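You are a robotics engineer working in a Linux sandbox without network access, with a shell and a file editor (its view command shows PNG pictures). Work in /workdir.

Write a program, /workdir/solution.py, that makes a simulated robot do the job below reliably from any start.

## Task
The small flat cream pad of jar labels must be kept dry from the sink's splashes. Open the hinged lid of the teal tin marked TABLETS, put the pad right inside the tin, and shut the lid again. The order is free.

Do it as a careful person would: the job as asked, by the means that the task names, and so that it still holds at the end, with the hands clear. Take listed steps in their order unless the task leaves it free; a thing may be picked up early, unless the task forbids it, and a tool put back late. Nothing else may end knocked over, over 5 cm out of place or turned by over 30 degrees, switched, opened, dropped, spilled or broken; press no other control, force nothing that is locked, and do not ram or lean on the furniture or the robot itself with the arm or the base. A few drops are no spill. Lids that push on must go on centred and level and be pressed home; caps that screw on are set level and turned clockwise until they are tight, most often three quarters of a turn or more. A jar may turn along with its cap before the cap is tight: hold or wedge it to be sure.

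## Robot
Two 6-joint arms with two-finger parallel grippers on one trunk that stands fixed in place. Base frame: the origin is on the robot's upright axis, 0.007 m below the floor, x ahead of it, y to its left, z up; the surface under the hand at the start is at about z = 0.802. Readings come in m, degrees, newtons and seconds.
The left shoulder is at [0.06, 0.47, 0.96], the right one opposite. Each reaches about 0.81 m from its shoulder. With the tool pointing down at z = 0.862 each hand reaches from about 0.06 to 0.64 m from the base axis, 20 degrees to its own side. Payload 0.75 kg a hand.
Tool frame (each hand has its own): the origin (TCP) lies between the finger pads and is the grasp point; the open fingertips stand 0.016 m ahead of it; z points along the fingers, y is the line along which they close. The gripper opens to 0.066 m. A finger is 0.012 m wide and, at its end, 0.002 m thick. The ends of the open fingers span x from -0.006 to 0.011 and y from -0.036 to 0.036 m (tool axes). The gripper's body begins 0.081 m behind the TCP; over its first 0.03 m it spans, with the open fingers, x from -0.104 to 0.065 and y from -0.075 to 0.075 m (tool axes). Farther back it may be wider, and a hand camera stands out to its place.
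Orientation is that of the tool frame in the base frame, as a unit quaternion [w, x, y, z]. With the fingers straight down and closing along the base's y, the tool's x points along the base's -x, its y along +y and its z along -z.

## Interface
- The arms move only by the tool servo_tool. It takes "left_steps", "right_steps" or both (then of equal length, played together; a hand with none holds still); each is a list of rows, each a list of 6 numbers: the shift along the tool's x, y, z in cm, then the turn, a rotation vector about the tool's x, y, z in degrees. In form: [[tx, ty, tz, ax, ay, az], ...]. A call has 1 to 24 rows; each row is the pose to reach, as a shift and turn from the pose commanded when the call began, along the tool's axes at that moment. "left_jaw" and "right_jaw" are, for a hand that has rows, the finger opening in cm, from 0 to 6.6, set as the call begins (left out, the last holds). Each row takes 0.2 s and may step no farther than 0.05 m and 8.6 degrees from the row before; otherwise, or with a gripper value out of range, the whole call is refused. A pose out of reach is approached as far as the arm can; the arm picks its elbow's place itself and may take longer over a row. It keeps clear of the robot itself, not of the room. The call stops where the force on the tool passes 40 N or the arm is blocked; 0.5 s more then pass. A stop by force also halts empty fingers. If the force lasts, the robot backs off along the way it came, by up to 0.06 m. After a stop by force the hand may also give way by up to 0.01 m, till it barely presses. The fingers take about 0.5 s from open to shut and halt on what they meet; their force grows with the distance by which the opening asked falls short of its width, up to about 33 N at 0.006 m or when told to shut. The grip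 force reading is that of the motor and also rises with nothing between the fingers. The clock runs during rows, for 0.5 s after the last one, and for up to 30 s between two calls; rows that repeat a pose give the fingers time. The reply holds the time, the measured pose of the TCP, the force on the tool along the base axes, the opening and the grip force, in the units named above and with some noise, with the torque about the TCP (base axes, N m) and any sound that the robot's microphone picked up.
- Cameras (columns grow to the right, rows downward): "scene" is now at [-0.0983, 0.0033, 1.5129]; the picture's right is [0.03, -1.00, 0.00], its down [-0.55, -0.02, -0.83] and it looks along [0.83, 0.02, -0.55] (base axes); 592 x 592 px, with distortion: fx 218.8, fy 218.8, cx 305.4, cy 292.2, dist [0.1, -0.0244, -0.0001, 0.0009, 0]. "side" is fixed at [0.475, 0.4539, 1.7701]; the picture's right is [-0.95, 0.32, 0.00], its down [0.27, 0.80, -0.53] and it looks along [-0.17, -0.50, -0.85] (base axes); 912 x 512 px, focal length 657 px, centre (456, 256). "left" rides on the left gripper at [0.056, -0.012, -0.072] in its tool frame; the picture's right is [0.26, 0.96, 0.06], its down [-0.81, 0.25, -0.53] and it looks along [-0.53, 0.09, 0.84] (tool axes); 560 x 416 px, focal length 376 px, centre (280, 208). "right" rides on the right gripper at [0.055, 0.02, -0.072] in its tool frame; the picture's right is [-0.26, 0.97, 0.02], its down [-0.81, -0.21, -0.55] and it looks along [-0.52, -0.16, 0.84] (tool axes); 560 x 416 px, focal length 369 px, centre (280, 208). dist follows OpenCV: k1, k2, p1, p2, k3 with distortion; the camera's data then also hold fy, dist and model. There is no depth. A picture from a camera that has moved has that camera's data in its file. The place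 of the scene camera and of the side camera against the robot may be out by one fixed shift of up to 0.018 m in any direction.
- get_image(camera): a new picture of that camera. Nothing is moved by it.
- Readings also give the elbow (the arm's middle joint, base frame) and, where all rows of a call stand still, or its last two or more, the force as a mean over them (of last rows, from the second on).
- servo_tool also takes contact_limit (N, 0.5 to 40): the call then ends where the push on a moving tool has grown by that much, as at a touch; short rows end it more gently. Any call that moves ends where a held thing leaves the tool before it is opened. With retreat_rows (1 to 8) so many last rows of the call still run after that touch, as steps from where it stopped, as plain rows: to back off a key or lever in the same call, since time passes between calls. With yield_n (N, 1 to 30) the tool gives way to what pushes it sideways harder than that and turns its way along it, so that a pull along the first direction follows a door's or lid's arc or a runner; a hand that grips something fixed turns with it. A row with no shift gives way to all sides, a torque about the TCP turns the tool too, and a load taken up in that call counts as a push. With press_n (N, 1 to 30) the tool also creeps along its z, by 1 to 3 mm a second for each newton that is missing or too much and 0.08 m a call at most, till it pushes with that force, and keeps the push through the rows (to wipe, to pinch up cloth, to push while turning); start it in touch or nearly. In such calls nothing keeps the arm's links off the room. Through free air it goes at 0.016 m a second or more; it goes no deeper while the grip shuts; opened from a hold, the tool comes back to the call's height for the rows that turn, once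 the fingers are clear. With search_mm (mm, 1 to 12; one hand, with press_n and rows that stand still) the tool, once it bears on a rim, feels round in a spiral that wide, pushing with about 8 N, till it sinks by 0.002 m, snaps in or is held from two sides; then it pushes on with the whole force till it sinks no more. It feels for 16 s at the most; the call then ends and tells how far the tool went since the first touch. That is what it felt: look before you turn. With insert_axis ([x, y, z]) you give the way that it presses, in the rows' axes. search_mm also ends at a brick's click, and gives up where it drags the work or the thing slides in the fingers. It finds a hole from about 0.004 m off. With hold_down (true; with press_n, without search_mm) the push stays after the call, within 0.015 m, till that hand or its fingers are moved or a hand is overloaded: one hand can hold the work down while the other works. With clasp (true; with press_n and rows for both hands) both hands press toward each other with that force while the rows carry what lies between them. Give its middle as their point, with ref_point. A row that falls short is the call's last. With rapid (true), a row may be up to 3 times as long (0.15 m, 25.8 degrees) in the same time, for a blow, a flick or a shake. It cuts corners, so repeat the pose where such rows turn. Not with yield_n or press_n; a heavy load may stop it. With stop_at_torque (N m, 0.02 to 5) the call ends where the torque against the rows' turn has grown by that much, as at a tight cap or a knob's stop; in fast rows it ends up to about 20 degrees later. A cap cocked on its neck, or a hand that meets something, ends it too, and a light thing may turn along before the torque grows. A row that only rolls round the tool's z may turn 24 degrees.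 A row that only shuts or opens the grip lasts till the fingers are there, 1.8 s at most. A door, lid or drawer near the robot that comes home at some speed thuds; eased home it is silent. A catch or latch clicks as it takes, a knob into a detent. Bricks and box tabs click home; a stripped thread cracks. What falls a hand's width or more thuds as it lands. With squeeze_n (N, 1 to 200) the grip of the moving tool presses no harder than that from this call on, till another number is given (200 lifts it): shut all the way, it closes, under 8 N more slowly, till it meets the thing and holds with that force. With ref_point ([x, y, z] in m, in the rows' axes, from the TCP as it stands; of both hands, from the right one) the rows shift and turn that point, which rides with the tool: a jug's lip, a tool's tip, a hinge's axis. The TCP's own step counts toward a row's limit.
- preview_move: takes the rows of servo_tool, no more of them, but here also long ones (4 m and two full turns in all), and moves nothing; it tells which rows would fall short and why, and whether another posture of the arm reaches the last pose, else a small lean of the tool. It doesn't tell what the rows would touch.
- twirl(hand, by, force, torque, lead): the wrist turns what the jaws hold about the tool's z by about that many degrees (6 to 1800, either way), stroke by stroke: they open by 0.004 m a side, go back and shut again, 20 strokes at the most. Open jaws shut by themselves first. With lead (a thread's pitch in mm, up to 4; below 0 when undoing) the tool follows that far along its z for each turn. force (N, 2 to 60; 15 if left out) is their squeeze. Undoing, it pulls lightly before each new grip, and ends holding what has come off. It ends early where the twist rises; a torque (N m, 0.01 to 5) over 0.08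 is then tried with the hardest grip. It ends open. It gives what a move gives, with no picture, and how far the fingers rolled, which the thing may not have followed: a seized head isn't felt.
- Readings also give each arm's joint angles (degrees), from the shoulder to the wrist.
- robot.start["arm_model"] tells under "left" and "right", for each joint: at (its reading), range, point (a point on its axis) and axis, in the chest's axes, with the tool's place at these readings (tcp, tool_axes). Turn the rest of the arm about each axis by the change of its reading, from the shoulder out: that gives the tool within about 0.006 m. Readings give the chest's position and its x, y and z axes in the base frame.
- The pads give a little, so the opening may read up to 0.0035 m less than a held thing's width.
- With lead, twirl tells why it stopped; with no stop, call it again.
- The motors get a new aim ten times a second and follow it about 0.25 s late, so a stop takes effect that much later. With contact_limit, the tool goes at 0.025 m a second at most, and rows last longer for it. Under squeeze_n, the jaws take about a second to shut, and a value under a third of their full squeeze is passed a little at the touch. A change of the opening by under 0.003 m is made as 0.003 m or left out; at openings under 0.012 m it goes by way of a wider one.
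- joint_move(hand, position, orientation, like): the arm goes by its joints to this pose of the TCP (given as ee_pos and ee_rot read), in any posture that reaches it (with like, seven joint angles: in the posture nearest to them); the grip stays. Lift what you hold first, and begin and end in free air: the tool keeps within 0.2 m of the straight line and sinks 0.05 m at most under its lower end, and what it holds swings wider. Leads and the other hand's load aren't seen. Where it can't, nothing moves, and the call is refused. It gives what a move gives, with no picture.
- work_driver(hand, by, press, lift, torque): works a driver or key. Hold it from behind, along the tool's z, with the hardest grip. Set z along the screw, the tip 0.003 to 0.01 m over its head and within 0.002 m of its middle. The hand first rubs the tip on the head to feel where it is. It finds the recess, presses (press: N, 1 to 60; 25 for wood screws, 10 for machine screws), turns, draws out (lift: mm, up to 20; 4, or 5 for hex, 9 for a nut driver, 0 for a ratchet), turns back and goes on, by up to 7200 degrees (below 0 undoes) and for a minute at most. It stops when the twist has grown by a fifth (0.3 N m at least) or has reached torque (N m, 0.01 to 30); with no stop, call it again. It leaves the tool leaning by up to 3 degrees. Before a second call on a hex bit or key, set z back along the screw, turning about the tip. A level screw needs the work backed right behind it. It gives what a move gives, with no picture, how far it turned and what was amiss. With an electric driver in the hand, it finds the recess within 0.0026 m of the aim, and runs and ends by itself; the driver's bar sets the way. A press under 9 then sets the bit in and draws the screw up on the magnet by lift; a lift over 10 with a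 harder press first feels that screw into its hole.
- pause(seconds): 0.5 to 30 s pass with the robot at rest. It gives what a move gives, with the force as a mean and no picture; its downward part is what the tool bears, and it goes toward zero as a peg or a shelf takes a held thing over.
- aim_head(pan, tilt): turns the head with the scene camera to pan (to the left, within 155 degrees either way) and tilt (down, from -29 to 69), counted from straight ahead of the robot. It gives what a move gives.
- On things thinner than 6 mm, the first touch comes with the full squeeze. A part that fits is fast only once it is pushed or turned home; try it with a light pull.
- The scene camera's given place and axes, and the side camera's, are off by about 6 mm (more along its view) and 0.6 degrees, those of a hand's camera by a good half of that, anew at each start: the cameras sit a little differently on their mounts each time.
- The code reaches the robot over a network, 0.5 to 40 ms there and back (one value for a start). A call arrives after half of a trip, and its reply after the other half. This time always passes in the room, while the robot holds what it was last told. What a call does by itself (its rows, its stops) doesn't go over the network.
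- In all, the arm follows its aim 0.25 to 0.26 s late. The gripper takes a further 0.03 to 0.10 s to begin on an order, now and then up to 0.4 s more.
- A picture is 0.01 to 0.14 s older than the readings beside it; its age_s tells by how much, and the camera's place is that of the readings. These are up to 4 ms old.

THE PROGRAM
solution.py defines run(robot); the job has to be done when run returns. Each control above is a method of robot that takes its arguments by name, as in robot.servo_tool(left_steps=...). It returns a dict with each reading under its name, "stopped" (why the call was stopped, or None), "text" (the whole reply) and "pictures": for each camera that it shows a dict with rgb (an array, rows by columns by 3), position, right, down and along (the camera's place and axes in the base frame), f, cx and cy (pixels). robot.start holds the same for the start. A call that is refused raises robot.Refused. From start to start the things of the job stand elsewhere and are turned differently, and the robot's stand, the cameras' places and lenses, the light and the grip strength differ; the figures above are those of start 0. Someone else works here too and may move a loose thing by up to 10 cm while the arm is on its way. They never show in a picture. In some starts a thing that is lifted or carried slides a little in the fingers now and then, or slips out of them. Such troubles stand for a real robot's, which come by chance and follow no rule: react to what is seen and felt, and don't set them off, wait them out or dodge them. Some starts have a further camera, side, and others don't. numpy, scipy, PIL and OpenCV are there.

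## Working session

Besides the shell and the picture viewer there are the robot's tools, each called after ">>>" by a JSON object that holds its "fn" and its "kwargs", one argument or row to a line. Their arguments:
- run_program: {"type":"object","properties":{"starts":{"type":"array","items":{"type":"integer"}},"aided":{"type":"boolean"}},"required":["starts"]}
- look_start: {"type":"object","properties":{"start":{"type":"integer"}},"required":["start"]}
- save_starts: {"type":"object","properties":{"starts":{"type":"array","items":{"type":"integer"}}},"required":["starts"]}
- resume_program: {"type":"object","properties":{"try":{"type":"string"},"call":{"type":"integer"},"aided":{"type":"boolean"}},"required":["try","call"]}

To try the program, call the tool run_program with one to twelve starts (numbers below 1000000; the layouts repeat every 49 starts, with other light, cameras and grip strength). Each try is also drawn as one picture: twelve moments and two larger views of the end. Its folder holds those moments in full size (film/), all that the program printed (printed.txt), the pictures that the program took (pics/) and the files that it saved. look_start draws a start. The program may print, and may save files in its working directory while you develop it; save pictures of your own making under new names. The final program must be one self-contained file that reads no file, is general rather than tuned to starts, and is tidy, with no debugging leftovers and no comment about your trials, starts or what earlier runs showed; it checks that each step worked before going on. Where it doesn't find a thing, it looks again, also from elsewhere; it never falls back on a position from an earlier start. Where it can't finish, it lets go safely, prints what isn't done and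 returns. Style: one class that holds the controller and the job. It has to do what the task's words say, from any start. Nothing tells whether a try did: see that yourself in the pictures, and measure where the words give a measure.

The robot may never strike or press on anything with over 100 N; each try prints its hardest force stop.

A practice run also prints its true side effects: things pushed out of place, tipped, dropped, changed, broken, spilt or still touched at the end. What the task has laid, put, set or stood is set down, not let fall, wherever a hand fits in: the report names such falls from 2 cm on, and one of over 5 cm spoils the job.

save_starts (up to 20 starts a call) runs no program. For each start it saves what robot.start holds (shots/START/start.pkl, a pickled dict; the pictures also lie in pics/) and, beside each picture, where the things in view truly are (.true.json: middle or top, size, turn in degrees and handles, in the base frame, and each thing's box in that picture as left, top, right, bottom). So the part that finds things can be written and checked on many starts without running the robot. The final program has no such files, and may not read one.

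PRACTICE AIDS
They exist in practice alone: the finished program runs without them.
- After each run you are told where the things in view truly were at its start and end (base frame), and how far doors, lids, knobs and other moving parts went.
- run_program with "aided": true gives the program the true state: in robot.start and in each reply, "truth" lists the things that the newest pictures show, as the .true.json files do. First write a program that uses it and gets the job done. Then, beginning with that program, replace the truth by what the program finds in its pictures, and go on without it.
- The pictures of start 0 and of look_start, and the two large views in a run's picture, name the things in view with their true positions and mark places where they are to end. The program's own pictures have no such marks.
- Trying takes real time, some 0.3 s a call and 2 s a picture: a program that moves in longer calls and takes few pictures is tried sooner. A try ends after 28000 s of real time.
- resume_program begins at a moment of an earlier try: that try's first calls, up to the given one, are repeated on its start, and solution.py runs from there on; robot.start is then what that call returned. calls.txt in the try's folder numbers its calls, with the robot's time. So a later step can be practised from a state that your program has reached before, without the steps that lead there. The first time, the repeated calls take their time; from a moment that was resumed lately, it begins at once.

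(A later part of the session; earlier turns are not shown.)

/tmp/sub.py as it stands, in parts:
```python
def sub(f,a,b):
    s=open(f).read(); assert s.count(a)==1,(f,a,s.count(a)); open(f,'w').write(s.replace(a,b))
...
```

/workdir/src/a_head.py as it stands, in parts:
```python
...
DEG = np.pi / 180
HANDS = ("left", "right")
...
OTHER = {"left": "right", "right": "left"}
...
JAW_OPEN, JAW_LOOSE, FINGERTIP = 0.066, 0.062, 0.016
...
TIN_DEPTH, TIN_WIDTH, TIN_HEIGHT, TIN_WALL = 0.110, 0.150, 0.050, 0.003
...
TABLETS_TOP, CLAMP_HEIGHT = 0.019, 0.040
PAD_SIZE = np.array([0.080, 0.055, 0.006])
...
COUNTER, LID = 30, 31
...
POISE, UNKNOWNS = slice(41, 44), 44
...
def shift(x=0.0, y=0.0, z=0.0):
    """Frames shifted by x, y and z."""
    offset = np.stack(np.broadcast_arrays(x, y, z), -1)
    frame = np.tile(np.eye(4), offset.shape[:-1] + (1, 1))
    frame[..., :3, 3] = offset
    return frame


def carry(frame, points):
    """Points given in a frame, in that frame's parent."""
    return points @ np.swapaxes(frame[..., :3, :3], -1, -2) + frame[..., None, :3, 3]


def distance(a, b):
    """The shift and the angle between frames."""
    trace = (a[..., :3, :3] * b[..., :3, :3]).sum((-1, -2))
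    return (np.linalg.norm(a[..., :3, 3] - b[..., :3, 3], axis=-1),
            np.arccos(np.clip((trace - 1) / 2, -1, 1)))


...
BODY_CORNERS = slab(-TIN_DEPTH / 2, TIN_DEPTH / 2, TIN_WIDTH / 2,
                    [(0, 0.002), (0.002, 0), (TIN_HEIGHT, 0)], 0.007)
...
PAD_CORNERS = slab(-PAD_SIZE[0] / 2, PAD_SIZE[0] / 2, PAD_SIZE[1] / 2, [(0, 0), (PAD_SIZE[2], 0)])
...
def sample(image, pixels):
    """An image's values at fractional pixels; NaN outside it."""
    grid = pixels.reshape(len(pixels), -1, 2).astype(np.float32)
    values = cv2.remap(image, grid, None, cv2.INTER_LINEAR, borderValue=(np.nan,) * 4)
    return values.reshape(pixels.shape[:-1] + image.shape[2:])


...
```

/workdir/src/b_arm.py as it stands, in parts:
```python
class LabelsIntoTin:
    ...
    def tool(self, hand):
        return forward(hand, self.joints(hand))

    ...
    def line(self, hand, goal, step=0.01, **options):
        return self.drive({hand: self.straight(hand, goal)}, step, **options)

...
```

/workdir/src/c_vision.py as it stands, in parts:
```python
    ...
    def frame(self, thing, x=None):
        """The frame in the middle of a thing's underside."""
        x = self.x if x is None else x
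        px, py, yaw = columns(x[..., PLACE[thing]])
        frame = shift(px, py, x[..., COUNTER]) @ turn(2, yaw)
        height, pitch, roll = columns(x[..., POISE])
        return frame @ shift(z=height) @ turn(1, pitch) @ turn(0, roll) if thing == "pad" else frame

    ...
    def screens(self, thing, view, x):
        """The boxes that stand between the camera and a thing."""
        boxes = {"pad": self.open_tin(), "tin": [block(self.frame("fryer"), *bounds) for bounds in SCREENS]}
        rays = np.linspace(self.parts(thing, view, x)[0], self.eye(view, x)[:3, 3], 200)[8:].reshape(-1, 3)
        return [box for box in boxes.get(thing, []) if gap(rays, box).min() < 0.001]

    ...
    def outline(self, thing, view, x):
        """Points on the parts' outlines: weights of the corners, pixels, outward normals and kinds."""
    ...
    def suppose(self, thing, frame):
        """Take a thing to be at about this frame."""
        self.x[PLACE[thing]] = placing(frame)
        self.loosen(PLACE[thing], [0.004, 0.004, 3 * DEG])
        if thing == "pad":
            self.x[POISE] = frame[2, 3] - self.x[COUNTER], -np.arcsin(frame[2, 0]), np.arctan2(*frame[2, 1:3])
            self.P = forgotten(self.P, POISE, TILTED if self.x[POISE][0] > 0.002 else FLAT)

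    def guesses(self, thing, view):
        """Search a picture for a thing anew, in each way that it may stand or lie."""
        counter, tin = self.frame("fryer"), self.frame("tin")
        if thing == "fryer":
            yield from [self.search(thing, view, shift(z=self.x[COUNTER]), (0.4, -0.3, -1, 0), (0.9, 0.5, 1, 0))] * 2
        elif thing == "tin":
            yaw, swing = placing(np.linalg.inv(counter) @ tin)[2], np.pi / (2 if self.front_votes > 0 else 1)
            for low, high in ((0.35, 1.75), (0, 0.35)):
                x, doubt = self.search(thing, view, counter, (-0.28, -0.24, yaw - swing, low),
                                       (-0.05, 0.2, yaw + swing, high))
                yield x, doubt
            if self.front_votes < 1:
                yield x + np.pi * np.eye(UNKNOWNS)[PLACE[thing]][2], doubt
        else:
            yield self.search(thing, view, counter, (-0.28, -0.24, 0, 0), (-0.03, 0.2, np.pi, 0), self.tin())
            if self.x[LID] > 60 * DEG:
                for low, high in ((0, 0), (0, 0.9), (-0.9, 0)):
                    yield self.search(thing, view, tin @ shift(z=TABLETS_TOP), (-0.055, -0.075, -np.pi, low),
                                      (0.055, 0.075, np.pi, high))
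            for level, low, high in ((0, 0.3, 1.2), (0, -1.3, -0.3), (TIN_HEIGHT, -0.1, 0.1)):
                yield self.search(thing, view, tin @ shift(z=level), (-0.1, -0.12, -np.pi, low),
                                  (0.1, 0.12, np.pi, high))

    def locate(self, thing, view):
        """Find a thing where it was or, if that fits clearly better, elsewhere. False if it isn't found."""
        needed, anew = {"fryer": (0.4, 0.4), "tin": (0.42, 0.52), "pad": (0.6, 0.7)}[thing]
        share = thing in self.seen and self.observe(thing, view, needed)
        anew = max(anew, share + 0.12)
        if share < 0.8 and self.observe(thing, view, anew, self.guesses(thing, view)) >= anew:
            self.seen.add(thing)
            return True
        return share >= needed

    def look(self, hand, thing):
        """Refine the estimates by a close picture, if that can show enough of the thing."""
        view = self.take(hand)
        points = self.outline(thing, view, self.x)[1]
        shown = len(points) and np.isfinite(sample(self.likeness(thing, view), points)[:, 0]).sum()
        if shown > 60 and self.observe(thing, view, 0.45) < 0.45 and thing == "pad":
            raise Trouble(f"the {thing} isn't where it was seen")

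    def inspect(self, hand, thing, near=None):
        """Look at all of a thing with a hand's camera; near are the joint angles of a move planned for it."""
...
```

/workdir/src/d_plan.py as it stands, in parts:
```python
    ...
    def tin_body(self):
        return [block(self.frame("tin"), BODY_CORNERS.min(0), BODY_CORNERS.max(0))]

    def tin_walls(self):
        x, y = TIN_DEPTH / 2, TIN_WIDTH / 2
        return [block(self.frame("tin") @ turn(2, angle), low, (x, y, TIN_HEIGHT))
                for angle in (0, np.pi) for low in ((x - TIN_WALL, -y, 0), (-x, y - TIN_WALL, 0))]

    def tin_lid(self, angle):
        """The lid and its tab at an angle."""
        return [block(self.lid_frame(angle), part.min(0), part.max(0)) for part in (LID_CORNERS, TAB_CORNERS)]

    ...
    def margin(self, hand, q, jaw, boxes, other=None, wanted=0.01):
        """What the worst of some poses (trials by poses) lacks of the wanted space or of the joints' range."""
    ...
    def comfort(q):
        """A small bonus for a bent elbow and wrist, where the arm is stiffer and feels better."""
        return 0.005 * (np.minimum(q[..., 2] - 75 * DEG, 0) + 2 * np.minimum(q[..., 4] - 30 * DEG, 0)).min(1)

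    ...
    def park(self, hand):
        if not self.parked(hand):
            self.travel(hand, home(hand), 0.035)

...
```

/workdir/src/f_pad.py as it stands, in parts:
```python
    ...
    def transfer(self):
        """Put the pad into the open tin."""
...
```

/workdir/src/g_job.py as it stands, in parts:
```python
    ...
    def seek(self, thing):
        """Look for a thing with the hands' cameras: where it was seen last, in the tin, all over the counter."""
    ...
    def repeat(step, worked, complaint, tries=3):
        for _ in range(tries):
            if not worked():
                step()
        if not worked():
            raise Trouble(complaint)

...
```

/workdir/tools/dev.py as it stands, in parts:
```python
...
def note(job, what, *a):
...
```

```bash
cd /workdir && cat src/d_plan.py src/e_lid.py
```

```text
    # ---------------------------------------------------------------- planning

    def room(self):
        """The counter, the sink, the space left to the tap, the fryer, its two handles and the trunk."""
        return [block(self.frame("fryer"), *bounds) for bounds in ROOM] + [block(np.eye(4), *TRUNK)]

    def loose_pad(self):
        """The pad while it lies on the counter."""
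        lying = not (self.held or self.pad_inside)
        return [block(self.frame("pad"), PAD_CORNERS.min(0), PAD_CORNERS.max(0))] * lying

    def tin_body(self):
        return [block(self.frame("tin"), BODY_CORNERS.min(0), BODY_CORNERS.max(0))]

    def tin_walls(self):
        x, y = TIN_DEPTH / 2, TIN_WIDTH / 2
        return [block(self.frame("tin") @ turn(2, angle), low, (x, y, TIN_HEIGHT))
                for angle in (0, np.pi) for low in ((x - TIN_WALL, -y, 0), (-x, y - TIN_WALL, 0))]

    def tin_lid(self, angle):
        """The lid and its tab at an angle."""
        return [block(self.lid_frame(angle), part.min(0), part.max(0)) for part in (LID_CORNERS, TAB_CORNERS)]

    def tin(self):
        return self.tin_body() + self.tin_lid(self.x[LID])

    def open_tin(self):
        return self.tin_walls() + self.tin_lid(self.x[LID])

    def space(self, hand, q, jaw, boxes, other=None):
        """How far an arm keeps from the room, the given boxes and the other arm."""
        balls = arm_balls(hand, q, jaw, self.held.get(hand))
        others = arm_balls(OTHER[hand], home(OTHER[hand]) if other is None else other, JAW_OPEN)
        return np.minimum(clearance(balls, self.room() + boxes), apart(balls, others) - 0.015)

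    def margin(self, hand, q, jaw, boxes, other=None, wanted=0.01):
        """What the worst of some poses (trials by poses) lacks of the wanted space or of the joints' range."""
        margin = 0.1 * ease(q).min(1) - 0.1 * (np.abs(np.diff(q, axis=1)) > np.pi / 2).any((1, 2))
        usable = margin > 0
        lack = (self.space(hand, q[usable], jaw, boxes, other) - wanted).clip(None, 0)
        margin[usable] = np.minimum(margin[usable] - 0.008, 0) + lack.min(1) + 0.2 * lack.mean(1)
        margin[~usable] -= 0.06
        return margin

    @staticmethod
    def comfort(q):
        """A small bonus for a bent elbow and wrist, where the arm is stiffer and feels better."""
        return 0.005 * (np.minimum(q[..., 2] - 75 * DEG, 0) + 2 * np.minimum(q[..., 4] - 30 * DEG, 0)).min(1)

    def best(self, rate, low, high, count=1500, enough=np.inf):
        """The best rating in a range of parameters, and those parameters, by differential evolution."""
        trials = self.random.uniform(low, high, (count, len(low)))
        scores, rounds = rate(trials), 7 * len(low)
        for size in np.linspace(count / 30 + 20, 20, rounds).astype(int):
            order = np.argsort(-scores)[:size]
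            trials, scores = trials[order], scores[order]
            if scores[0] > enough or scores[0] - scores[-1] < 1e-4:
                break
            leader, a, b = (trials[self.random.integers(top, size=size)] for top in (size // 6, size, size))
            step = self.random.uniform(0.4, 0.9, (size, 1)) * (leader - trials + a - b)
            children = (trials + step * (self.random.random(step.shape) < 0.85)).clip(low, high)
            rated = rate(children)
            trials, scores = np.where((rated > scores)[:, None], children, trials), np.maximum(rated, scores)
        return scores.max(), trials[scores.argmax()]

    def choose(self, plan, task):
        """The hand that has the better plan for a task, and that plan; a hand that is out already is preferred."""
        plans = {hand: plan(hand) for hand in HANDS}
        hand = max(HANDS, key=lambda hand: plans[hand][0] - 0.0015 * self.parked(hand))
        self.note(task, hand, [round(1e3 * float(p[0])) for p in plans.values()], plans[hand][1:])  # DEV
        if plans[hand][0] < -0.025:
            raise Trouble(f"no hand can {task}")
        return hand, *plans[hand][1:]

    def parked(self, hand):
        return np.abs(self.joints(hand) - home(hand)).max() < 8 * DEG

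    def park(self, hand):
        if not self.parked(hand):
            self.travel(hand, home(hand), 0.035)

    def route(self, hand, start, goal, wanted):
        """A short joint path that keeps clear of everything, by the wanted space where its ends allow it."""
        def space(q):
            return self.space(hand, q, self.jaw(hand), self.tin() + self.loose_pad(), self.joints(OTHER[hand]))

        def paths(p):
            path = start + (goal - start) * np.c_[0 * p[:, 0], p[:, :2], 0 * p[:, 0] + 1][..., None]
            path[:, 1:3, :3] += p[:, 2:].reshape(-1, 2, 3)
            path[:, 1:3] = path[:, 1:3].clip(JOINT_LOW, JOINT_HIGH)
            return path

        def poses(path):
            return np.concatenate([np.linspace(path[:, i], path[:, i + 1], count, False, axis=1)
                                   for i, count in enumerate((7, 14, 7))], 1)

        def rate(p):
            q = poses(paths(p))
            tips = forward(hand, q)[..., :3, 3]
            way = np.linalg.norm(tips[:, :, None] - forward(hand, ends)[:, :3, 3], axis=-1)
            lack = (space(q) - np.minimum((at_ends + 0.2 * way).min(-1), wanted)).clip(None, 0)
            detour = np.linalg.norm(np.diff(tips, axis=1), axis=-1).sum(1) - way[:, 0, 1]
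            return lack.min(1) + lack.mean(1) - 0.02 * detour

        ends = np.array([start, goal])
        at_ends, p = space(ends), np.r_[0.25, 0.75, np.zeros(6)]
        if rate(p[None])[0] < -0.003:
            p = self.best(rate, [0, 0.7] + [-0.4] * 6, [0.3, 1] + [0.4] * 6, 120, -0.003)[1]
        path = paths(p[None])
        if space(poses(path)).min() < min(0.004, at_ends.min() - 0.003):
            raise Trouble(f"the {hand} arm found no free way")
        return path[0, 1:]

    def travel(self, hand, goal, wanted=0.025):
        """Take an arm through free air to joint angles."""
        for _ in range(3):
            self.check_grip(hand)
            path = self.route(hand, self.joints(hand), goal, wanted)
            if self.drive({hand: path}, 0.02 if hand in self.held else 0.035):
                return
        raise Trouble(f"the {hand} arm was stopped on its way")

    def viewpoint(self, hand, thing, near):
        """Joint angles near the given ones at which the hand's camera sees all of a thing."""
        corners = np.vstack(self.parts(thing, None, self.x)[:2])
        middle = (corners.min(0) + corners.max(0)) / 2
        reach = 0.16 + np.linalg.norm(corners - middle, axis=1).max()
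        screens = self.room()[3:] + self.open_tin()

        def joints(p):
            eyes = shift(*middle) @ pointing(*p.T[:3]) @ shift(z=-reach * p[:, 3]) @ turn(0, -10 * DEG)
            return inverse(hand, eyes @ np.linalg.inv(self.bracket[hand]))[:, None], eyes[:, None, :3, 3]

        def rate(p):
            q, eyes = joints(p)
            score = self.margin(hand, q, JAW_OPEN, self.tin(), self.joints(OTHER[hand]), 0.05)
            if thing == "pad":
                rays = np.linspace(corners[4:], eyes, 30, axis=2)
                score -= 0.05 * (clearance((rays, 0.003), screens) < 0).mean(1)
            elif self.front_votes < 1:
                score += 0.03 * np.abs(np.cos(p[:, 0] - placing(self.frame("tin"))[2]) * np.sin(p[:, 1]))
            return score - 0.004 * np.linalg.norm(q[:, 0] - near, axis=1) - 0.01 * p[:, 3]

        steep = (0, 0.7) if thing == "pad" else (0.4, 1.05)
        p = self.best(rate, [-np.pi, steep[0], -np.pi, 1], [np.pi, steep[1], np.pi, 1.6], 600)[1]
        return joints(p[None])[0][0, 0].clip(JOINT_LOW, JOINT_HIGH)

    # ---------------------------------------------------------------- moving the tin

    def mark_tin(self):
        """Remember where on the counter the tin stood before it was first touched."""
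        if self.tin_place is None:
            self.tin_place = np.linalg.inv(self.frame("fryer")) @ self.frame("tin")

    def way(self, goal):
        """Frames of the tin on its way to a goal, by the spot where it has room to turn."""
        counter = self.frame("fryer")
        (x0, y0, first), (x1, y1, last) = placing(np.linalg.inv(counter) @ self.frame("tin")), placing(goal)
        last = first + (last - first + np.pi) % (2 * np.pi) - np.pi
        x, y = TURNING_SPOT if abs(last - first) > 12 * DEG else (x0, y0)
        stops = np.array([(x0, y0, first), (x, y0, first), (x, y, first), (x, y, last), (x, y1, last), (x1, y1, last)])
        done = np.r_[0, np.linalg.norm(np.diff(stops, axis=0) * [1, 1, 0.1], axis=1).cumsum()]
        x, y, yaw = (np.interp(np.linspace(0, done[-1], int(done[-1] / 0.02) + 3), done, c) for c in stops.T)
        return counter @ shift(x, y) @ turn(2, yaw)

    @staticmethod
    def clamping(hand, tin, p):
        """Tools whose lower finger touches a wall of the tin, its outward normal, and the tip's distance from it."""
        face, along, heading, tilt, flip, roll = columns(p)
        depth, width = np.where(face % 2, TIN_WIDTH, TIN_DEPTH), np.where(face % 2, TIN_DEPTH, TIN_WIDTH)
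        wall = (tin @ turn(2, (face + 1 - SIDE[hand]) * np.pi / 2)
                @ shift(depth / 2, SIDE[hand] * along * width, CLAMP_HEIGHT))
        tip = (pointing(SIDE[hand] * heading - placing(wall)[2], tilt, flip * np.pi / 2 + roll)
               @ shift(*-FINGER[0].mean(0) * [1, 0, 1]))
        x, _, z = columns(carry(tip, mirrored(FINGER_BALLS[:42, :3], -flip)))
        nearest = np.where(z < TIN_HEIGHT + LID_THICKNESS - CLAMP_HEIGHT, x, 1).min(-1)
        return wall @ shift(-nearest) @ tip @ shift(y=flip * JAW_OPEN / 2), wall[..., :3, 0], -nearest

    def plan_drag(self, goal):
        """A rating, each hand's way to touch the tin, and the share of the way that they can go so."""
        tins = self.way(goal)
        faces = [face for face in range(4) if (tins[0] @ turn(2, face * np.pi / 2))[1, 0] > 0.2]
        p = np.array([[(*spot, *pose) for pose in product(np.linspace(-1.9, -0.7, 5), (0.7, 0.9, 1.1), (-1, 1), (0,))]
                      for spot in product(faces, (-0.35, -0.27, 0.27, 0.35))])
        scores = {}
        for hand in HANDS:
            tools, _, overhang = self.clamping(hand, tins[:16], p[:, :, None])
            q = inverse(hand, np.stack([tools, tools @ shift(z=-0.04)], -3)).reshape(-1, 2, 6)
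            margins = (self.margin(hand, q, JAW_OPEN, []) + self.comfort(q)).reshape(overhang.shape)
            scores[hand] = np.minimum.accumulate(margins + np.minimum(0.007 - overhang, 0), -1)
        stops = np.arange(len(tins[:16]))
        total = sum(score.max(1) for score in scores.values()) - (stops < 2)
        spot, stop = np.unravel_index((total + 0.0008 * stops + 0.003 * (stops == len(tins) - 1)).argmax(), total.shape)
        return (total[spot, stop], {hand: p[spot, scores[hand][spot, :, stop].argmax()] for hand in HANDS},
                stop / (len(tins) - 1))

    def drag(self, goal):
        """Slide the tin between the fingertips of both hands towards a goal, as far as they reach."""
        def standing_off(hand, back):
            return self.clamping(hand, self.frame("tin"), plans[hand])[0] @ shift(z=-back)

        def squeezing(hand, tins):
            tools, outward, _ = self.clamping(hand, tins, plans[hand])
            path = inverse(hand, shift(*(self.tool(hand) - tools[0])[:2, 3]) @ tools)
            return [q + deflection(q, FINGERTIP * UP, -CLAMP_FORCE * normal) for q, normal in zip(path, outward)]

        score, plans, share = self.plan_drag(goal)
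        self.note('drag', round(1e3 * score), round(share, 2), plans)  # DEV
        if score < -0.025:
            raise Trouble("the hands can't take the tin between them")
        for hand in sorted(HANDS, key=self.parked):
            self.inspect(hand, "tin", inverse(hand, standing_off(hand, 0)))
            self.travel(hand, inverse(hand, standing_off(hand, 0.04)))
        for hand in HANDS:
            self.look(hand, "tin")
            self.settle(hand, standing_off(hand, 0.006), 0.002)
        self.mark_tin()
        tins = self.way(goal)
        tins = tins[:1 + round(share * (len(tins) - 1))]
        for stretch in (tins[:1], tins[:1], tins):
            self.drive({hand: squeezing(hand, stretch) for hand in HANDS}, 0.008, free=False)
            self.probe('dragged', {hand: self.clamping(hand, stretch[-1], plans[hand])[0] for hand in HANDS})  # DEV
        misses = sum(distance(self.clamping(hand, tins, plans[hand])[0], self.tool(hand))[0] for hand in HANDS)
        self.suppose("tin", tins[misses.argmin()])
        self.touched_tin(self.x[LID])
        self.withdraw({hand: self.tool(hand) @ shift(z=-0.04) for hand in HANDS})
        self.inspect("left", "tin")

    def move_tin(self, goal, way, angle):
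        """Bring the tin to within a way and an angle of a frame on the counter."""
        def there():
            moved, turned = distance(self.frame("tin"), self.frame("fryer") @ goal)
            return moved < way and turned < angle

        self.repeat(lambda: self.drag(goal), there, "the tin can't be moved", 5)

    # ---------------------------------------------------------------- the catch

    @staticmethod
    def lever(p):
        """Tools with the lower fingertip's foremost corner at the origin, and how far they rise under the tab."""
        flip, heading, slope, roll, across = columns(p)
        flip = np.copysign(1, flip)
        tool = pointing(np.pi + heading, np.pi / 2 - slope, flip * np.pi / 2 + roll)
        pad = carry(tool, mirrored(FINGER_PAD + [0, JAW_OPEN / 2, 0], -flip))
        corner = lowest(pad, 0)
        x, y, z = columns(pad - corner[..., None, :])
        covered = (x < TAB_OVERHANG - 0.003) & (np.abs(y + across[..., None]) < TAB_WIDTH / 2)
        return shift(y=across) @ shift(*columns(-corner)) @ tool, np.where(covered, z, -0.01).max(-1)

    def prying(self, p):
        """Tools whose lower finger lies under the tab, with its tip just off the front wall."""
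        tool, rise = self.lever(p)
        return self.frame("tin") @ shift(TIN_DEPTH / 2 + 0.003, 0, HINGE[2] + 0.001 - rise) @ tool

    def plan_pry(self, hand):
        def rate(p):
            tool = self.prying(p)
            low = shift(z=-0.006) @ tool
            q = inverse(hand, np.stack([self.beside(low, 0.035, 0), low, shift(z=0.025) @ tool], 1))
            rubbing = clearance(arm_balls(hand, q[:, 1], JAW_OPEN), self.tin_body())
            return (self.margin(hand, q, JAW_OPEN, self.loose_pad()) + self.comfort(q)
                    + 3 * np.minimum(rubbing - 0.002, 0) + 0.03 * (np.abs(tool[:, 2, 1]) - 1)
                    - 0.2 * np.abs(p[:, 4]) - 0.001 * p[:, 1] ** 2)

        return self.best(rate, [-1, -1.25, 0, -0.5, -0.01], [1, 1.25, 0.7, 0.5, 0.01], 800)

    def holding(self, p):
        """Tools with one fingertip on the lid by the hinge and the other finger behind the tin."""
        across, heading, tilt, roll, jaw = columns(p)
        tool = pointing(heading, tilt, roll)
        ahead = np.copysign(1, tool[..., 0, 1] + tool[..., 2, 1])
        finger = carry(shift(y=jaw / 2), FINGER_BALLS[:, :3])
        front, rear = (carry(tool, mirrored(finger, side)) for side in (ahead, -ahead))
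        foot, hook = lowest(front), lowest(rear)
        edge = np.where(rear[..., 2] < foot[..., 2:] + 0.001, rear[..., 0], -0.1).max(-1)
        corner = np.stack([edge, (foot + hook)[..., 1] / 2, foot[..., 2]], -1)
        return (self.lid_frame(0) @ shift(0.001, across, LID_THICKNESS) @ shift(*columns(-corner)) @ tool,
                foot - corner, hook - corner)

    def plan_hold(self, hand, other):
        def rate(p):
            tool, foot, hook = self.holding(p)
            q = inverse(hand, np.stack([tool, self.beside(tool, -0.014, 0.004), self.beside(tool, -0.014, 0.035)], 1))
            fit = (np.abs(foot[:, 0] - 0.011) + np.abs(hook[:, 2] + 0.011)
                   + 0.3 * np.abs(hook[:, 0]) + 0.1 * np.abs(hook[:, 1]))
            return (self.margin(hand, q, 0.03, self.loose_pad(), other) + 2 * self.comfort(q)
                    - 0.1 * np.abs(p[:, 0]) - fit)

        return self.best(rate, [-0.035, -2.4, 0, -np.pi, 0.012], [0.035, 2.4, 1.2, np.pi, 0.04])

    def beside(self, tool, ahead, up):
        """Tools shifted towards the tin's front and upward."""
        return shift(*self.frame("tin")[:3, :3] @ [ahead, 0, up]) @ tool

    def plan_release(self, hand):
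        score, pry = self.plan_pry(hand)
        if score < -0.03:
            return score, pry, None
        holding, hold = self.plan_hold(OTHER[hand], inverse(hand, self.prying(pry)))
        return score + holding, pry, hold

    def release_catch(self, push, press):
        """Lift the tab with one finger, while the other hand pushes the tin's hinge ahead and presses it down."""
        def prying(ahead, up):
            return self.beside(self.prying(pry), ahead, up)

        def holding(ahead, up):
            return self.beside(self.holding(hold)[0], ahead, up)

        hand, pry, hold = self.choose(self.plan_release, "release the catch")
        holder = OTHER[hand]
        self.park(hand)
        self.inspect(holder, "tin", inverse(holder, holding(0, 0)))
        self.travel(holder, inverse(holder, holding(-0.014, 0.035)))
        self.inspect(hand, "tin", inverse(hand, prying(0, 0)))
        self.travel(hand, inverse(hand, prying(0.035, -0.006)))
        self.look(hand, "tin")
        self.look(holder, "tin")
        self.mark_tin()
        self.grip(holder, hold[4])
        self.settle(holder, holding(-0.012, 0.004))
        self.line(holder, holding(0.001, 0.002), 0.005)
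        self.line(holder, holding(0.002, -0.003), 0.005, free=False)
        force = push * self.frame("tin")[:3, 0] - press * UP
        for effort in (0.4, 0.7, 1, 1):
            q = self.joints(holder)
            self.drive({holder: [q + deflection(q, 0.012 * UP, effort * force)]}, 0.006, free=False, steady=holder)
            self.probe(('hold', effort), {holder: holding(0, 0)})  # DEV
        self.suppose("tin", shift(*(self.tool(holder) - holding(0, 0))[:3, 3]) @ self.frame("tin"))
        self.look(hand, "tin")
        self.settle(hand, prying(0.001, -0.006))
        for up in (0.012, 0.02, 0.028, 0.036):
            done = self.line(hand, prying(0, up), 0.004, free=False)
            self.probe(('lift', up), {hand: prying(0, 0), holder: holding(0, 0)})  # DEV
            if not done or self.tool(hand)[2, 3] > prying(0, 0.009)[2, 3]:
                break
        self.withdraw({hand: prying(0, 0.018)})
        self.drive({holder: [self.joints(holder)]}, 0.01, free=False, steady=holder)
        self.withdraw({holder: holding(-0.014, 0.035)})
        self.withdraw({hand: prying(0.002, -0.005)})
        self.withdraw({hand: prying(0.035, -0.004)})
        self.touched_tin(5 * DEG)
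        self.grip(holder, JAW_OPEN)
        self.park(holder)
        self.inspect(hand, "tin")

    def touched_tin(self, angle):
        """Allow for the tin having shifted, with its lid now at about this angle."""
        self.x[LID] = angle
        self.P = forgotten(self.P, LID, 8 * DEG)
        self.suppose("tin", self.frame("tin"))

    # ---------------------------------------------------------------- the lid

    def widest(self):
        """How far to open the lid: past upright as far as the fryer lets it."""
        angles = np.linspace(90 * DEG, LID_OPEN, 9)
        points = carry(self.lid_frame(angles), grid((40, 65, 90, 113), range(-75, 76, 15), (5,), 0)[:, :3])
        return angles[clearance((points, 0), self.room()) > 0].max(initial=angles[0])

    def swinging(self, p, first, last):
        """Tools on the way in, at the lid as one finger swings it, and on the way out; and the lid's angles."""
        share = np.linspace(0, 1, 10)
        angle, sense = first + share * (last - first), np.sign(last - first)
        flip, reach, across, slack = columns(p[:, None, :4])
        flip = np.copysign(1, flip)
        deeper = np.clip((angle - first - 8 * DEG) / (18 * DEG), 0, 1) if sense > 0 else 1
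        tip = (shift(reach + deeper * (reach.clip(0, 0.098) - reach),
                     across + deeper * (across.clip(-0.06, 0.06) - across))
               @ turn(1, angle) @ pointing(*columns(p[:, None, 4:7] + share[:, None] * p[:, None, 7:]))
               @ shift(*-FINGER[0].mean(0) * [1, 0, 1]))
        finger = carry(tip, mirrored(FINGER_BALLS[:, :3], flip))
        rise = np.where(under_lid(finger) > -0.002, sense * finger[..., 2], 0).max(-1)
        face = 0 if sense > 0 else LID_THICKNESS
        tools = shift(z=face - sense * rise) @ tip @ shift(y=-flip * JAW_OPEN / 2)
        inside, away = shift(z=-sense * slack) @ tools[:, :1], shift(z=-sense * 0.015) @ tools[:, -1:]
        way_in = shift(*columns(-inside[..., :2, 2] * np.array([[0.035], [0.012]]))) @ inside
        angle = np.r_[[first] * 3, angle, last]
        return self.lid_frame(angle) @ np.concatenate([way_in, inside, tools, away], 1), angle

    def plan_swing(self, hand, first, last):
        def rate(p):
            tools, angle = self.swinging(p, first, last)
            q = inverse(hand, tools)
            angle[3:-1] += np.sign(last - first) * 6 * DEG
            boxes = self.tin_body() + self.tin_lid(angle) + self.loose_pad()
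            wanted = np.r_[0.01, [0.004] * 3, [0.008] * 10]
            return (self.margin(hand, q, JAW_OPEN, boxes, wanted=wanted) + 0.5 * self.comfort(q)
                    + 2 * np.minimum(under_lid(p[:, 1:3]) - 0.008, 0)
                    + 0.05 * np.minimum(p[:, 1] - 0.098, 0) - 0.0005 * np.abs(p[:, 7:]).sum(1))

        return self.best(rate, [-1, 0.06, -0.07, 0.003, -np.pi, 0, -np.pi, -0.7, -0.7, -0.7],
                         [1, 0.12, 0.07, 0.02, np.pi, 1.6, np.pi, 0.7, 0.7, 0.7], 2500)

    def swing(self, last):
        """Swing the lid to an angle with one finger."""
        def tools():
            return self.swinging(p[None], self.x[LID], last)[0][0]

        hand, p = self.choose(lambda hand: self.plan_swing(hand, self.x[LID], last), "swing the lid")
        self.park(OTHER[hand])
        self.inspect(hand, "tin", inverse(hand, tools()[0]))
        self.travel(hand, inverse(hand, tools()[0]))
        self.look(hand, "tin")
        self.mark_tin()
        self.settle(hand, tools()[1], 0.0015)
        self.drive({hand: inverse(hand, tools()[2:-2])}, 0.01, free=False)
        self.line(hand, tools()[-2], 0.004, free=False)
        self.probe('swung', {hand: tools()[-2]})  # DEV
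        self.withdraw({hand: tools()[-1]})
        self.touched_tin(last)
        self.inspect(hand, "tin")

    def pressing(self, p, angle=0.0):
        """Tools whose shut fingertips stand on the lid."""
        reach, across, heading, tilt, roll = columns(p)
        return (self.lid_frame(angle) @ shift(reach, across, LID_THICKNESS) @ turn(1, angle)
                @ standing(pointing(heading, tilt, roll)))

    def plan_press(self, hand):
        def rate(p):
            q = inverse(hand, shift(z=np.array([0, 0.04])) @ self.pressing(p)[:, None])
            return (self.margin(hand, q, 0, self.loose_pad()) + 2 * self.comfort(q)
                    + 0.1 * (p[:, 0] - 0.098) - 0.03 * np.abs(p[:, 1]) - 0.003 * p[:, 3] ** 2)

        return self.best(rate, [0.06, -0.06, -np.pi, 0, -np.pi], [0.098, 0.06, np.pi, 1.1, np.pi], 800)

    def press_home(self):
        """Press the lid down into its catch."""
        hand, p = self.choose(self.plan_press, "press the lid")
        self.park(OTHER[hand])
        if self.parked(hand):
            self.inspect(hand, "tin", inverse(hand, self.pressing(p)))
        self.travel(hand, inverse(hand, shift(z=0.04) @ self.pressing(p, self.x[LID])))
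        self.look(hand, "tin")
        self.grip(hand, 0)
        self.settle(hand, shift(z=0.008) @ self.pressing(p, self.x[LID]), 0.002)
        q = inverse(hand, self.pressing(p))
        for force in range(5, 31, 5):
            done = self.drive({hand: [q + deflection(q, FINGERTIP * UP, -force * UP)]}, 0.004, free=False)
            clicked = "click" in self.reading["text"]
            self.probe(force, {hand: self.pressing(p)})  # DEV
            if clicked or not done:
                break
        self.withdraw({hand: shift(z=0.04) @ self.pressing(p)})
        self.grip(hand, JAW_OPEN)
        self.touched_tin(DEG)
        self.inspect(hand, "tin")
        self.shut = self.x[LID] < (1.5 if clicked else 0.8) * DEG
```

```bash
cd /workdir && cat src/f_pad.py src/g_job.py tools/dev.py mk.sh off.sh; cat /tmp/sub.py; cat tools/pr.sh tools/ev.sh; ls; ls tools
```

```text
    # ---------------------------------------------------------------- the pad

    @staticmethod
    def grasping(p):
        """Tools, in the pad's frame, that take it across its width."""
        flip, tilt, along = columns(p)
        return shift(along) @ standing(pointing(0, tilt, np.pi * (flip > 0)))

    @staticmethod
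    def above(tool, way):
        """Tools drawn back from the pad: first upward, then also along their fingers."""
        back = 0.55 * np.maximum(way - 0.01, 0)
        return shift(z=way - back) @ tool @ shift(z=-back)

    def laying(self, p):
        """Frames of the pad just above the tablets."""
        x, y, yaw, pitch, roll, hover = columns(p)
        pad = turn(2, yaw) @ turn(1, pitch) @ turn(0, roll)
        height = np.maximum(0.002 - lowest(carry(pad, PAD_CORNERS))[..., 2], 0.013 * hover)
        return self.frame("tin") @ shift(x, y, TABLETS_TOP + height) @ pad

    def spot(self, p):
        """Frames of the pad on the counter."""
        x, y, yaw = columns(p)
        return self.frame("fryer") @ shift(x, y) @ turn(2, yaw)

    def rate_grasp(self, hand, pad, grasp, lid):
        q = inverse(hand, self.above((pad @ self.grasping(grasp))[:, None], np.array([0.01, 0.05])))
        return self.margin(hand, q, JAW_OPEN, self.tin_body() + self.tin_lid(lid), wanted=0.008) + 0.3 * self.comfort(q)

    @staticmethod
    def rate_hold(grasp):
        """A small bonus for upright fingers near the pad's middle."""
        return -0.002 * grasp[:, 1] ** 4 - 4 * grasp[:, 2] ** 2

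    def rate_laying(self, hand, grasp, p, lid):
        pad = self.laying(p)
        q = inverse(hand, shift(z=np.array([0, 0.025, 0.05])) @ (pad @ self.grasping(grasp))[:, None])
        corners = np.abs(carry(np.linalg.inv(self.frame("tin")) @ pad, PAD_CORNERS))[..., :2]
        inside = ([TIN_DEPTH / 2, TIN_WIDTH / 2] - corners).min((1, 2)) - TIN_WALL
        fall = pad[:, 2, 3] - self.x[COUNTER] - TABLETS_TOP
        return (self.margin(hand, q, JAW_LOOSE, self.tin_walls() + self.tin_lid(lid), wanted=0.008)
                + 0.3 * self.comfort(q) + np.minimum(inside - 0.007, 0) + 0.1 * np.minimum(inside - 0.016, 0)
                - 0.1 * fall + 2 * np.minimum(0.016 - fall, 0) + self.rate_hold(grasp))

    def plan_transfer(self, hand, lid, from_here=True):
        """A grasp and a place in the tin; unless from_here, wherever the pad may have to lie for it."""
        def rate(p):
            score = self.rate_laying(hand, p[:, :3], p[:, 3:], lid)
            return score + self.rate_grasp(hand, self.frame("pad"), p[:, :3], lid) if from_here else score

        return self.best(rate, -np.r_[GRASP_RANGE, LAYING_RANGE], np.r_[GRASP_RANGE, LAYING_RANGE], 4000)

    def plan_relay(self, hand, takers):
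        """A grasp and a spot on the counter from where one of the takers' plans will work."""
        def rate(p):
            pad, grasp = self.spot(p[:, 3:]), p[:, :3]
            free = clearance((carry(pad, PAD_BALLS[:, :3]), PAD_BALLS[:, 3]), self.tin_body())
            return (self.rate_grasp(hand, self.frame("pad"), grasp, self.x[LID]) + self.rate_hold(grasp)
                    + self.rate_grasp(hand, pad, grasp, self.x[LID]) + np.minimum(free - 0.015, 0)
                    + self.rate_grasp(taker, pad, plan[:3], self.widest()) + score
                    - 0.005 * distance(pad, self.frame("pad"))[0])

        plans = []
        for taker, (score, plan) in takers.items():
            plans.append(self.best(rate, [*-GRASP_RANGE, -0.225, -0.16, -np.pi], [*GRASP_RANGE, -0.06, 0.15, np.pi], 3000))
        return max(plans, key=lambda plan: plan[0])

    def check_grip(self, hand):
        if hand in self.held and abs(self.jaw(hand) - PAD_SIZE[1]) > 0.006:
            del self.held[hand]
            raise Trouble("the pad isn't between the fingers")

    def pick(self, hand, grasp):
        """Take the pad off the counter."""
        def tool(way):
            return self.above(self.frame("pad") @ self.grasping(grasp), way)

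        self.inspect(hand, "pad", inverse(hand, tool(0)))
        self.travel(hand, inverse(hand, tool(0.05)))
        self.look(hand, "pad")
        self.line(hand, tool(0.014))
        self.look(hand, "pad")
        self.settle(hand, tool(0.009), 0.0015)
        self.line(hand, shift(z=-0.001) @ tool(0), 0.005, free=False)
        self.probe('down', {hand: tool(0)})  # DEV
        self.grip(hand, 0, 6, squeeze_n=SQUEEZE)
        self.probe('grip', {hand: tool(0)})  # DEV
        self.held[hand] = np.linalg.inv(self.grasping(grasp))
        for way in (0.01, 0.05):
            self.check_grip(hand)
            self.withdraw({hand: tool(way)})

    def lay(self, hand, place):
        """Set the pad down at the frame that place gives."""
        def tool(up):
            return shift(z=up) @ place() @ grasp

        grasp = np.linalg.inv(self.held[hand])
        self.travel(hand, inverse(hand, tool(0.05)), 0.02)
        self.look(hand, "tin")
        self.settle(hand, tool(0.04), 0.002)
        self.check_grip(hand)
        self.line(hand, tool(0), 0.007, free=False)
        self.probe('lay', {hand: tool(0)})  # DEV
        self.grip(hand, JAW_LOOSE)
        del self.held[hand]
        self.suppose("pad", place())
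        self.withdraw({hand: tool(0.05)})
        self.grip(hand, JAW_OPEN, 1, squeeze_n=200)

    def relay(self):
        """If the pad lies badly for its way into the tin, move it to a better spot first."""
        direct = max(self.plan_transfer(hand, self.widest())[0] for hand in HANDS)
        if direct > -0.009:
            return
        takers = {hand: self.plan_transfer(hand, self.widest(), False) for hand in HANDS}
        score, p, hand = max(((*self.plan_relay(hand, takers), hand) for hand in HANDS), key=lambda plan: plan[0])
        self.note('relay', round(1e3 * direct), round(1e3 * score), hand, p)  # DEV
        if score > max(direct + 0.003, -0.03):
            self.park(OTHER[hand])
            self.pick(hand, p[:3])
            self.lay(hand, lambda: shift(z=0.001) @ self.spot(p[3:]))
            self.inspect(hand, "pad")

    def transfer(self):
        """Put the pad into the open tin."""
        hand, p = self.choose(lambda hand: self.plan_transfer(hand, self.x[LID]), "put the pad into the tin")
        self.park(OTHER[hand])
        self.inspect(hand, "tin", inverse(hand, self.laying(p[3:]) @ self.grasping(p[:3])))
        self.pick(hand, p[:3])
        self.lay(hand, lambda: self.laying(p[3:]))
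        self.pad_inside = True
        self.inspect(hand, "pad")

    # ---------------------------------------------------------------- the job

    def prepare(self):
        """Learn how the hands' cameras sit from the fingers in their pictures, and clear the head's view."""
        for hand in HANDS:
            picture = self.robot.start["pictures"][hand]
            self.observe("fingers", dict(picture, camera=hand, joints=self.read_joints(hand), jaw=self.jaw(hand)), 0.4)
            self.line(hand, forward(hand, home(hand)), 0.035)

    def survey(self):
        """Find the things with the head's camera, then look at them more closely."""
        things = ["fryer", "tin"] + ["pad"] * (not self.pad_inside)
        for pan, tilt in ((5, 45), (25, 35), (-15, 55)):
            self.robot.aim_head(pan=pan, tilt=tilt)
            view = self.take("scene")
            while things and self.locate(things[0], view):
                things.pop(0)
            if not things:
                break
        if "fryer" not in self.seen:
            raise Trouble("the counter wasn't found")
        self.seek("tin")
        if not self.pad_inside or self.x[LID] > 60 * DEG:
            self.seek("pad")

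    def seek(self, thing):
        """Look for a thing with the hands' cameras: where it was seen last, in the tin, all over the counter."""
        places = [(self.frame(thing), self.pad_inside)] * (thing in self.seen)
        places += [(self.frame("tin"), True)] * (thing == "pad" and bool(self.x[LID] > 60 * DEG))
        places += [(self.frame("fryer") @ shift(-0.15, y), False) for y in (0.12, -0.02, -0.16)]
        for place, inside in places:
            if thing == "pad":
                self.pad_inside = inside
            self.suppose(thing, place)
            hand = "left" if place[1, 3] > -0.04 else "right"
            self.park(OTHER[hand])
            with suppress(Trouble):
                return self.inspect(hand, thing)
        raise Trouble(f"the {thing} wasn't found")

    def unlatch(self):
        """Get the lid out of its catch. If the light tin tips instead, wedge it against the sink's rim for that."""
        if self.x[LID] < LID_AJAR and not self.stiff:
            self.stiff = True
            self.release_catch(12, 28)
        for _ in range(2):
            if self.x[LID] < LID_AJAR:
                self.move_tin(shift(*RIM_SPOT) @ turn(2, -np.pi / 2), 0.02, 8 * DEG)
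                self.release_catch(22, 14)
        if self.x[LID] < LID_AJAR:
            raise Trouble("the catch holds")

    def put_back(self):
        """Return the tin to where it stood, if it has left that place."""
        if self.tin_place is not None and self.x[LID] < 30 * DEG:
            self.move_tin(self.tin_place, 0.03, 16 * DEG)

    def carry_on(self):
        """Do what is left of the job, going by where the pad and the lid are."""
        if not self.pad_inside:
            self.unlatch()
            self.put_back()
            self.relay()
            self.repeat(lambda: self.swing(self.widest()), lambda: self.x[LID] > self.widest() - 8 * DEG,
                        "the lid doesn't stay open")
            self.transfer()
        self.repeat(lambda: self.swing(4 * DEG), lambda: self.x[LID] < 15 * DEG, "the lid doesn't come down")
        self.put_back()
        self.repeat(self.press_home, lambda: self.shut, "the lid doesn't go home")

    @staticmethod
    def repeat(step, worked, complaint, tries=3):
        for _ in range(tries):
            if not worked():
                step()
        if not worked():
            raise Trouble(complaint)

    def back_off(self):
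        """Put down what is held, and take both hands away."""
        for hand in HANDS:
            with suppress(Trouble, self.robot.Refused):
                if hand in self.held:
                    self.lay(hand, lambda: self.frame("pad"))
            with suppress(Trouble, self.robot.Refused):
                if not self.parked(hand):
                    self.held.pop(hand, None)
                    self.grip(hand, JAW_OPEN, squeeze_n=200)
                    self.park(hand)

    def work(self):
        self.prepare()
        for _ in range(8):
            try:
                self.survey()
                self.carry_on()
            except (Trouble, self.robot.Refused) as trouble:
                print(f"Trouble: {trouble}.")
                self.note('TROUBLE', trouble)  # DEV
            self.back_off()
            if self.shut:
                return
        print("Not done:", "the lid isn't shut." if self.pad_inside else "the pad isn't in the tin.")


import pickle, time
np.set_printoptions(precision=4, suppress=True, linewidth=170)
class Rec:
    def __init__(s, robot):
        s.r = robot; s.start = robot.start; s.log = [robot.start]; s.Refused = robot.Refused; s.truth = {}; s.see(robot.start)
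    def see(s, r):
        for t in (r.get('truth') or []):
            if isinstance(t, dict): s.truth[t['name']] = t
    def __getattr__(s, name):
        def f(**k):
            r = getattr(s.r, name)(**k); s.see(r); s.log.append(dict(r, _call=(name, k)))
            if r.get('stopped'): open('fits.txt', 'a').write(f"{len(s.log) - 1} STOP {r['stopped'][:70]} {r['left_force']} {r['right_force']}\n")
            for l in r.get('text', '').split('\n'):
                if 'sound' in l.lower() or 'heard' in l.lower(): open('fits.txt', 'a').write(f"{len(s.log) - 1} {l}\n")
            return r
        return f
    def tin(s):
        t = s.truth['tablets tin']; l = s.truth['tablets tin lid']
        return np.array([*t['centre'][:2], np.radians(t['yaw'] - 90), np.radians(l['now']), t['foot_top_z'][0]])
    def pad(s):
        t = s.truth['pad of jar labels']; return np.array([*t['centre'][:2], np.radians(t['yaw'])])
def draw(job, d):
    thing, view, x, points, found, miss, clarity = d
    im = (255 * (view['rgb'][:, :, ::-1] / 255.) ** .7).astype('u1').copy(); k = 1; o = np.zeros(2)
    if view['camera'] == 'scene':
        k = 1 if thing == 'fryer' else 4; o = points.mean(0) - np.array([280, 208]) / k
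        im = cv2.warpAffine(im, np.array([[k, 0, -k * o[0]], [0, k, -k * o[1]]]), (560, 416), flags=cv2.INTER_CUBIC)
    for X in job.parts(thing, view, x)[:3]:
        cv2.polylines(im, [cv2.convexHull(((job.project(view, x, X)[0].clip(-4000, 4000) - o) * k * 16).astype('i4'))], True, (0, 0, 255), 1, cv2.LINE_AA, 4)
    for q, m, c in zip((found - o) * k, miss, clarity):
        if c > 0: cv2.circle(im, tuple(q.round().astype(int)), 1, (0, 255, 0) if abs(m) < 1.6 else (255, 0, 255), -1)
    return im
def note(job, what, *a):
    n = len(job.robot.log) - 1
    if what == 'observe':
        thing, cam, share, x, shares = a; d = job.dbg.get(x.tobytes()); job.dbg = {}
        s = f'{n} {thing}/{cam} {shares}'
        if thing == 'fingers': s += ' mount %s' % np.round(x[MOUNT[cam]][:3] * 1000, 1)
        else:
            s += ' at %.3f %.3f %.0f z0 %.3f lid %.1f' % (*x[PLACE[thing]][:2], x[PLACE[thing]][2] / DEG, x[COUNTER], x[LID] / DEG)
            if thing == 'pad': s += ' poise %s' % np.round(x[POISE] * [1000, 1 / DEG, 1 / DEG])
            if cam in HANDS and d:
                rel = lambda x: (np.linalg.inv(job.frame(thing, x)) @ job.view_tool(d[1], x))[:3, 3]
                s += ' rel %s' % np.round((rel(x) - rel(job.x)) * 1000)
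        job.last = s; job.im = d and draw(job, d)
        if not hasattr(job, 'offline'):
            open('fits.txt', 'a').write(s + '\n')
            if d: cv2.imwrite(f'fit_{n:03d}_{thing}_{cam}.jpg', job.im)
    elif not hasattr(job, 'offline'): open('fits.txt', 'a').write(' '.join(map(str, (n, what, *a))) + '\n')
LabelsIntoTin.note = note
def probe(job, tag, goals):
    rec = job.robot; F = job.frame('tin')[:3, :3].T; I = lambda v: ','.join('%.0f' % a for a in v); s = ''
    for h, T in goals.items(): s += f" {h[0]} {I(F @ (job.tool(h) - T)[:3, 3] * 1000)} F {I(F @ job.reading[h + '_force'])} w {job.jaw(h) * 1000:.1f}"
    if rec.truth:
        rec.see(rec.r.get_image(camera='scene')); rec.log.append(dict(_call=('probe', 0))); t = rec.truth['tablets tin']
        s += f" | tin {t['centre']} {t['yaw']} {t.get('tilt', '')} lid {rec.truth['tablets tin lid']['now']}"
    job.note(tag, s)
LabelsIntoTin.probe = probe
def run(robot):
    rec = Rec(robot); t0 = time.time(); c0 = time.process_time()
    try: LabelsIntoTin(rec).work()
    finally:
        pickle.dump(rec.log, open('log.pkl', 'wb')); open('fits.txt', 'a').write('%d calls %.0f s cpu %.0f\n' % (len(rec.log), time.time() - t0, time.process_time() - c0))
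#!/bin/sh
cd /workdir && cat src/[a-z]_*.py tools/dev.py $1 > solution.py && python3 -m py_compile solution.py
#!/bin/sh
cd /workdir && cat src/[a-z]_*.py tools/dev.py tools/expbase.py tools/offbase.py $1 > /tmp/t_$$.py && shift && OMP_NUM_THREADS=1 OPENBLAS_NUM_THREADS=1 python3 /tmp/t_$$.py "$@"
def sub(f,a,b):
    s=open(f).read(); assert s.count(a)==1,(f,a,s.count(a)); open(f,'w').write(s.replace(a,b))
A,B,C,D,E,F,G=['/workdir/src/%s.py'%n for n in 'a_head b_arm c_vision d_plan e_lid f_pad g_job'.split()]
#!/bin/sh
# probes of runs with a prefix
for d in /workdir/runs/$1*; do echo "== ${d##*/}"; grep -vE "^[0-9]+ (tin|pad|fingers|fryer)/" $d/fits.txt | grep -E "${2:-.}" | sed -e 's/(array.*//' -e 's/stopped in row//' -e 's/; the comm.*//' -e "s/[()',]\+ */ /g" -e 's/  */ /g' | cut -c1-130; done
#!/bin/sh
# short events of runs with a prefix
for d in /workdir/runs/$1*; do echo "== ${d##*/}"; grep -E "TROUBLE|STOP|relay|release|put the|lay |calls|heard" $d/fits.txt | sed -e 's/(array.*//' -e 's/stopped in row//' -e 's/; the comm.*//' -e 's/| tin.*//' | cut -c1-110 | tr '\n' ';'; echo; done
__pycache__
e.py
mk.sh
off.sh
pics
runs
shots
solution.py
src
start0
tools
v
base.py
calls.py
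cat.sh
data.py
dev.py
e038.txt
e_lid_pinch.txt
e_lid_twist.txt
e_lid_vhold.txt
e_lid_w2.txt
ev.sh
expbase.py
fs.py
lg.py
mont.py
off1.py
offbase.py
pr.sh
summ.py
summ2.py
tile.py
truth.py
vis.py
```

```bash
cd /workdir && cat > /tmp/p.py <<'EOF'
exec(open('/tmp/sub.py').read())
sub(C,'''        points = self.outline(thing, view, self.x)[1]
        shown = len(points) and np.isfinite(sample(self.likeness(thing, view), points)[:, 0]).sum()
''','''        points = self.outline(thing, view, self.x)[1]
        likeness = self.likeness(thing, view, self.screens(thing, view, self.x))
        shown = len(points) and np.isfinite(sample(likeness, points)[:, 0]).sum()
''')
sub(C,'''            if self.x[LID] > 60 * DEG:
                for low, high in ((0, 0), (0, 0.9), (-0.9, 0)):
''','''            if view["camera"] not in HANDS:
                return
            if self.x[LID] > 60 * DEG:
                for low, high in ((0, 0), (0, 0.9), (-0.9, 0)):
''')
sub(C,'"pad": (0.6, 0.7)}','"pad": (0.62, 0.73)}')
sub(F,'''        return self.margin(hand, q, JAW_OPEN, self.tin_body() + self.tin_lid(lid), wanted=0.008) + 0.3 * self.comfort(q)''',
'''        boxes = self.tin_walls() + self.tin_lid(lid)
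        return self.margin(hand, q, JAW_OPEN, boxes, wanted=0.008) + 0.3 * self.comfort(q)''')
sub(F,'''        self.pad_inside = True
        self.inspect(hand, "pad")
''','''        self.inspect(hand, "pad")
        self.check_pad(hand)

    def check_pad(self, hand):
        """With the pad just seen by a hand's camera, tell whether all of it is in the tin and under its rim."""
        if distance(self.frame("pad"), self.frame("tin"))[0] < TIN_WIDTH / 2:
            self.look(hand, "tin")
        corners = carry(np.linalg.inv(self.frame("tin")) @ self.frame("pad"), PAD_CORNERS)
        self.pad_inside = bool((np.abs(corners) < BODY_CORNERS.max(0) + [0.002, 0.002, 0]).all())
        self.note('inside', self.pad_inside, np.round(np.abs(corners).max(0) * 1000))  # DEV
''')
sub(G,'''        places = [(self.frame(thing), self.pad_inside)] * (thing in self.seen)
        places += [(self.frame("tin"), True)] * (thing == "pad" and bool(self.x[LID] > 60 * DEG))
        places += [(self.frame("fryer") @ shift(-0.15, y), False) for y in (0.12, -0.02, -0.16)]
        for place, inside in places:
            if thing == "pad":
                self.pad_inside = inside
            self.suppose(thing, place)
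            hand = "left" if place[1, 3] > -0.04 else "right"
            self.park(OTHER[hand])
            with suppress(Trouble):
                return self.inspect(hand, thing)
''','''        places = [self.frame(thing)] * (thing in self.seen)
        if thing == "pad" and self.x[LID] > 60 * DEG:
            places.append(self.frame("tin") @ shift(z=TABLETS_TOP))
        for place in places + [self.frame("fryer") @ shift(-0.15, y) for y in (0.12, -0.02, -0.16)]:
            self.suppose(thing, place)
            hand = "left" if place[1, 3] > -0.04 else "right"
            self.park(OTHER[hand])
            with suppress(Trouble):
                self.inspect(hand, thing)
                return hand
''')
sub(G,'''        """Look for a thing with the hands' cameras: where it was seen last, in the tin, all over the counter."""''',
'''        """Look for a thing where it was seen last, in the tin and all over the counter; gives the hand that sees it."""''')
sub(G,'''            self.seek("pad")
''','''            self.check_pad(self.seek("pad"))
''')
sub(G,'''            self.transfer()
''','''            self.repeat(self.transfer, lambda: self.pad_inside, "the pad isn't right inside the tin")
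''')
sub(F,'''        self.line(hand, shift(z=-0.001) @ tool(0), 0.005, free=False)
''','''        self.line(hand, tool(-0.004 if self.x[POISE][0] > PAD_SIZE[2] else -0.001), 0.005, free=False)
''')
EOF
python3 /tmp/p.py && ./mk.sh && echo ok
```

```text
ok
```

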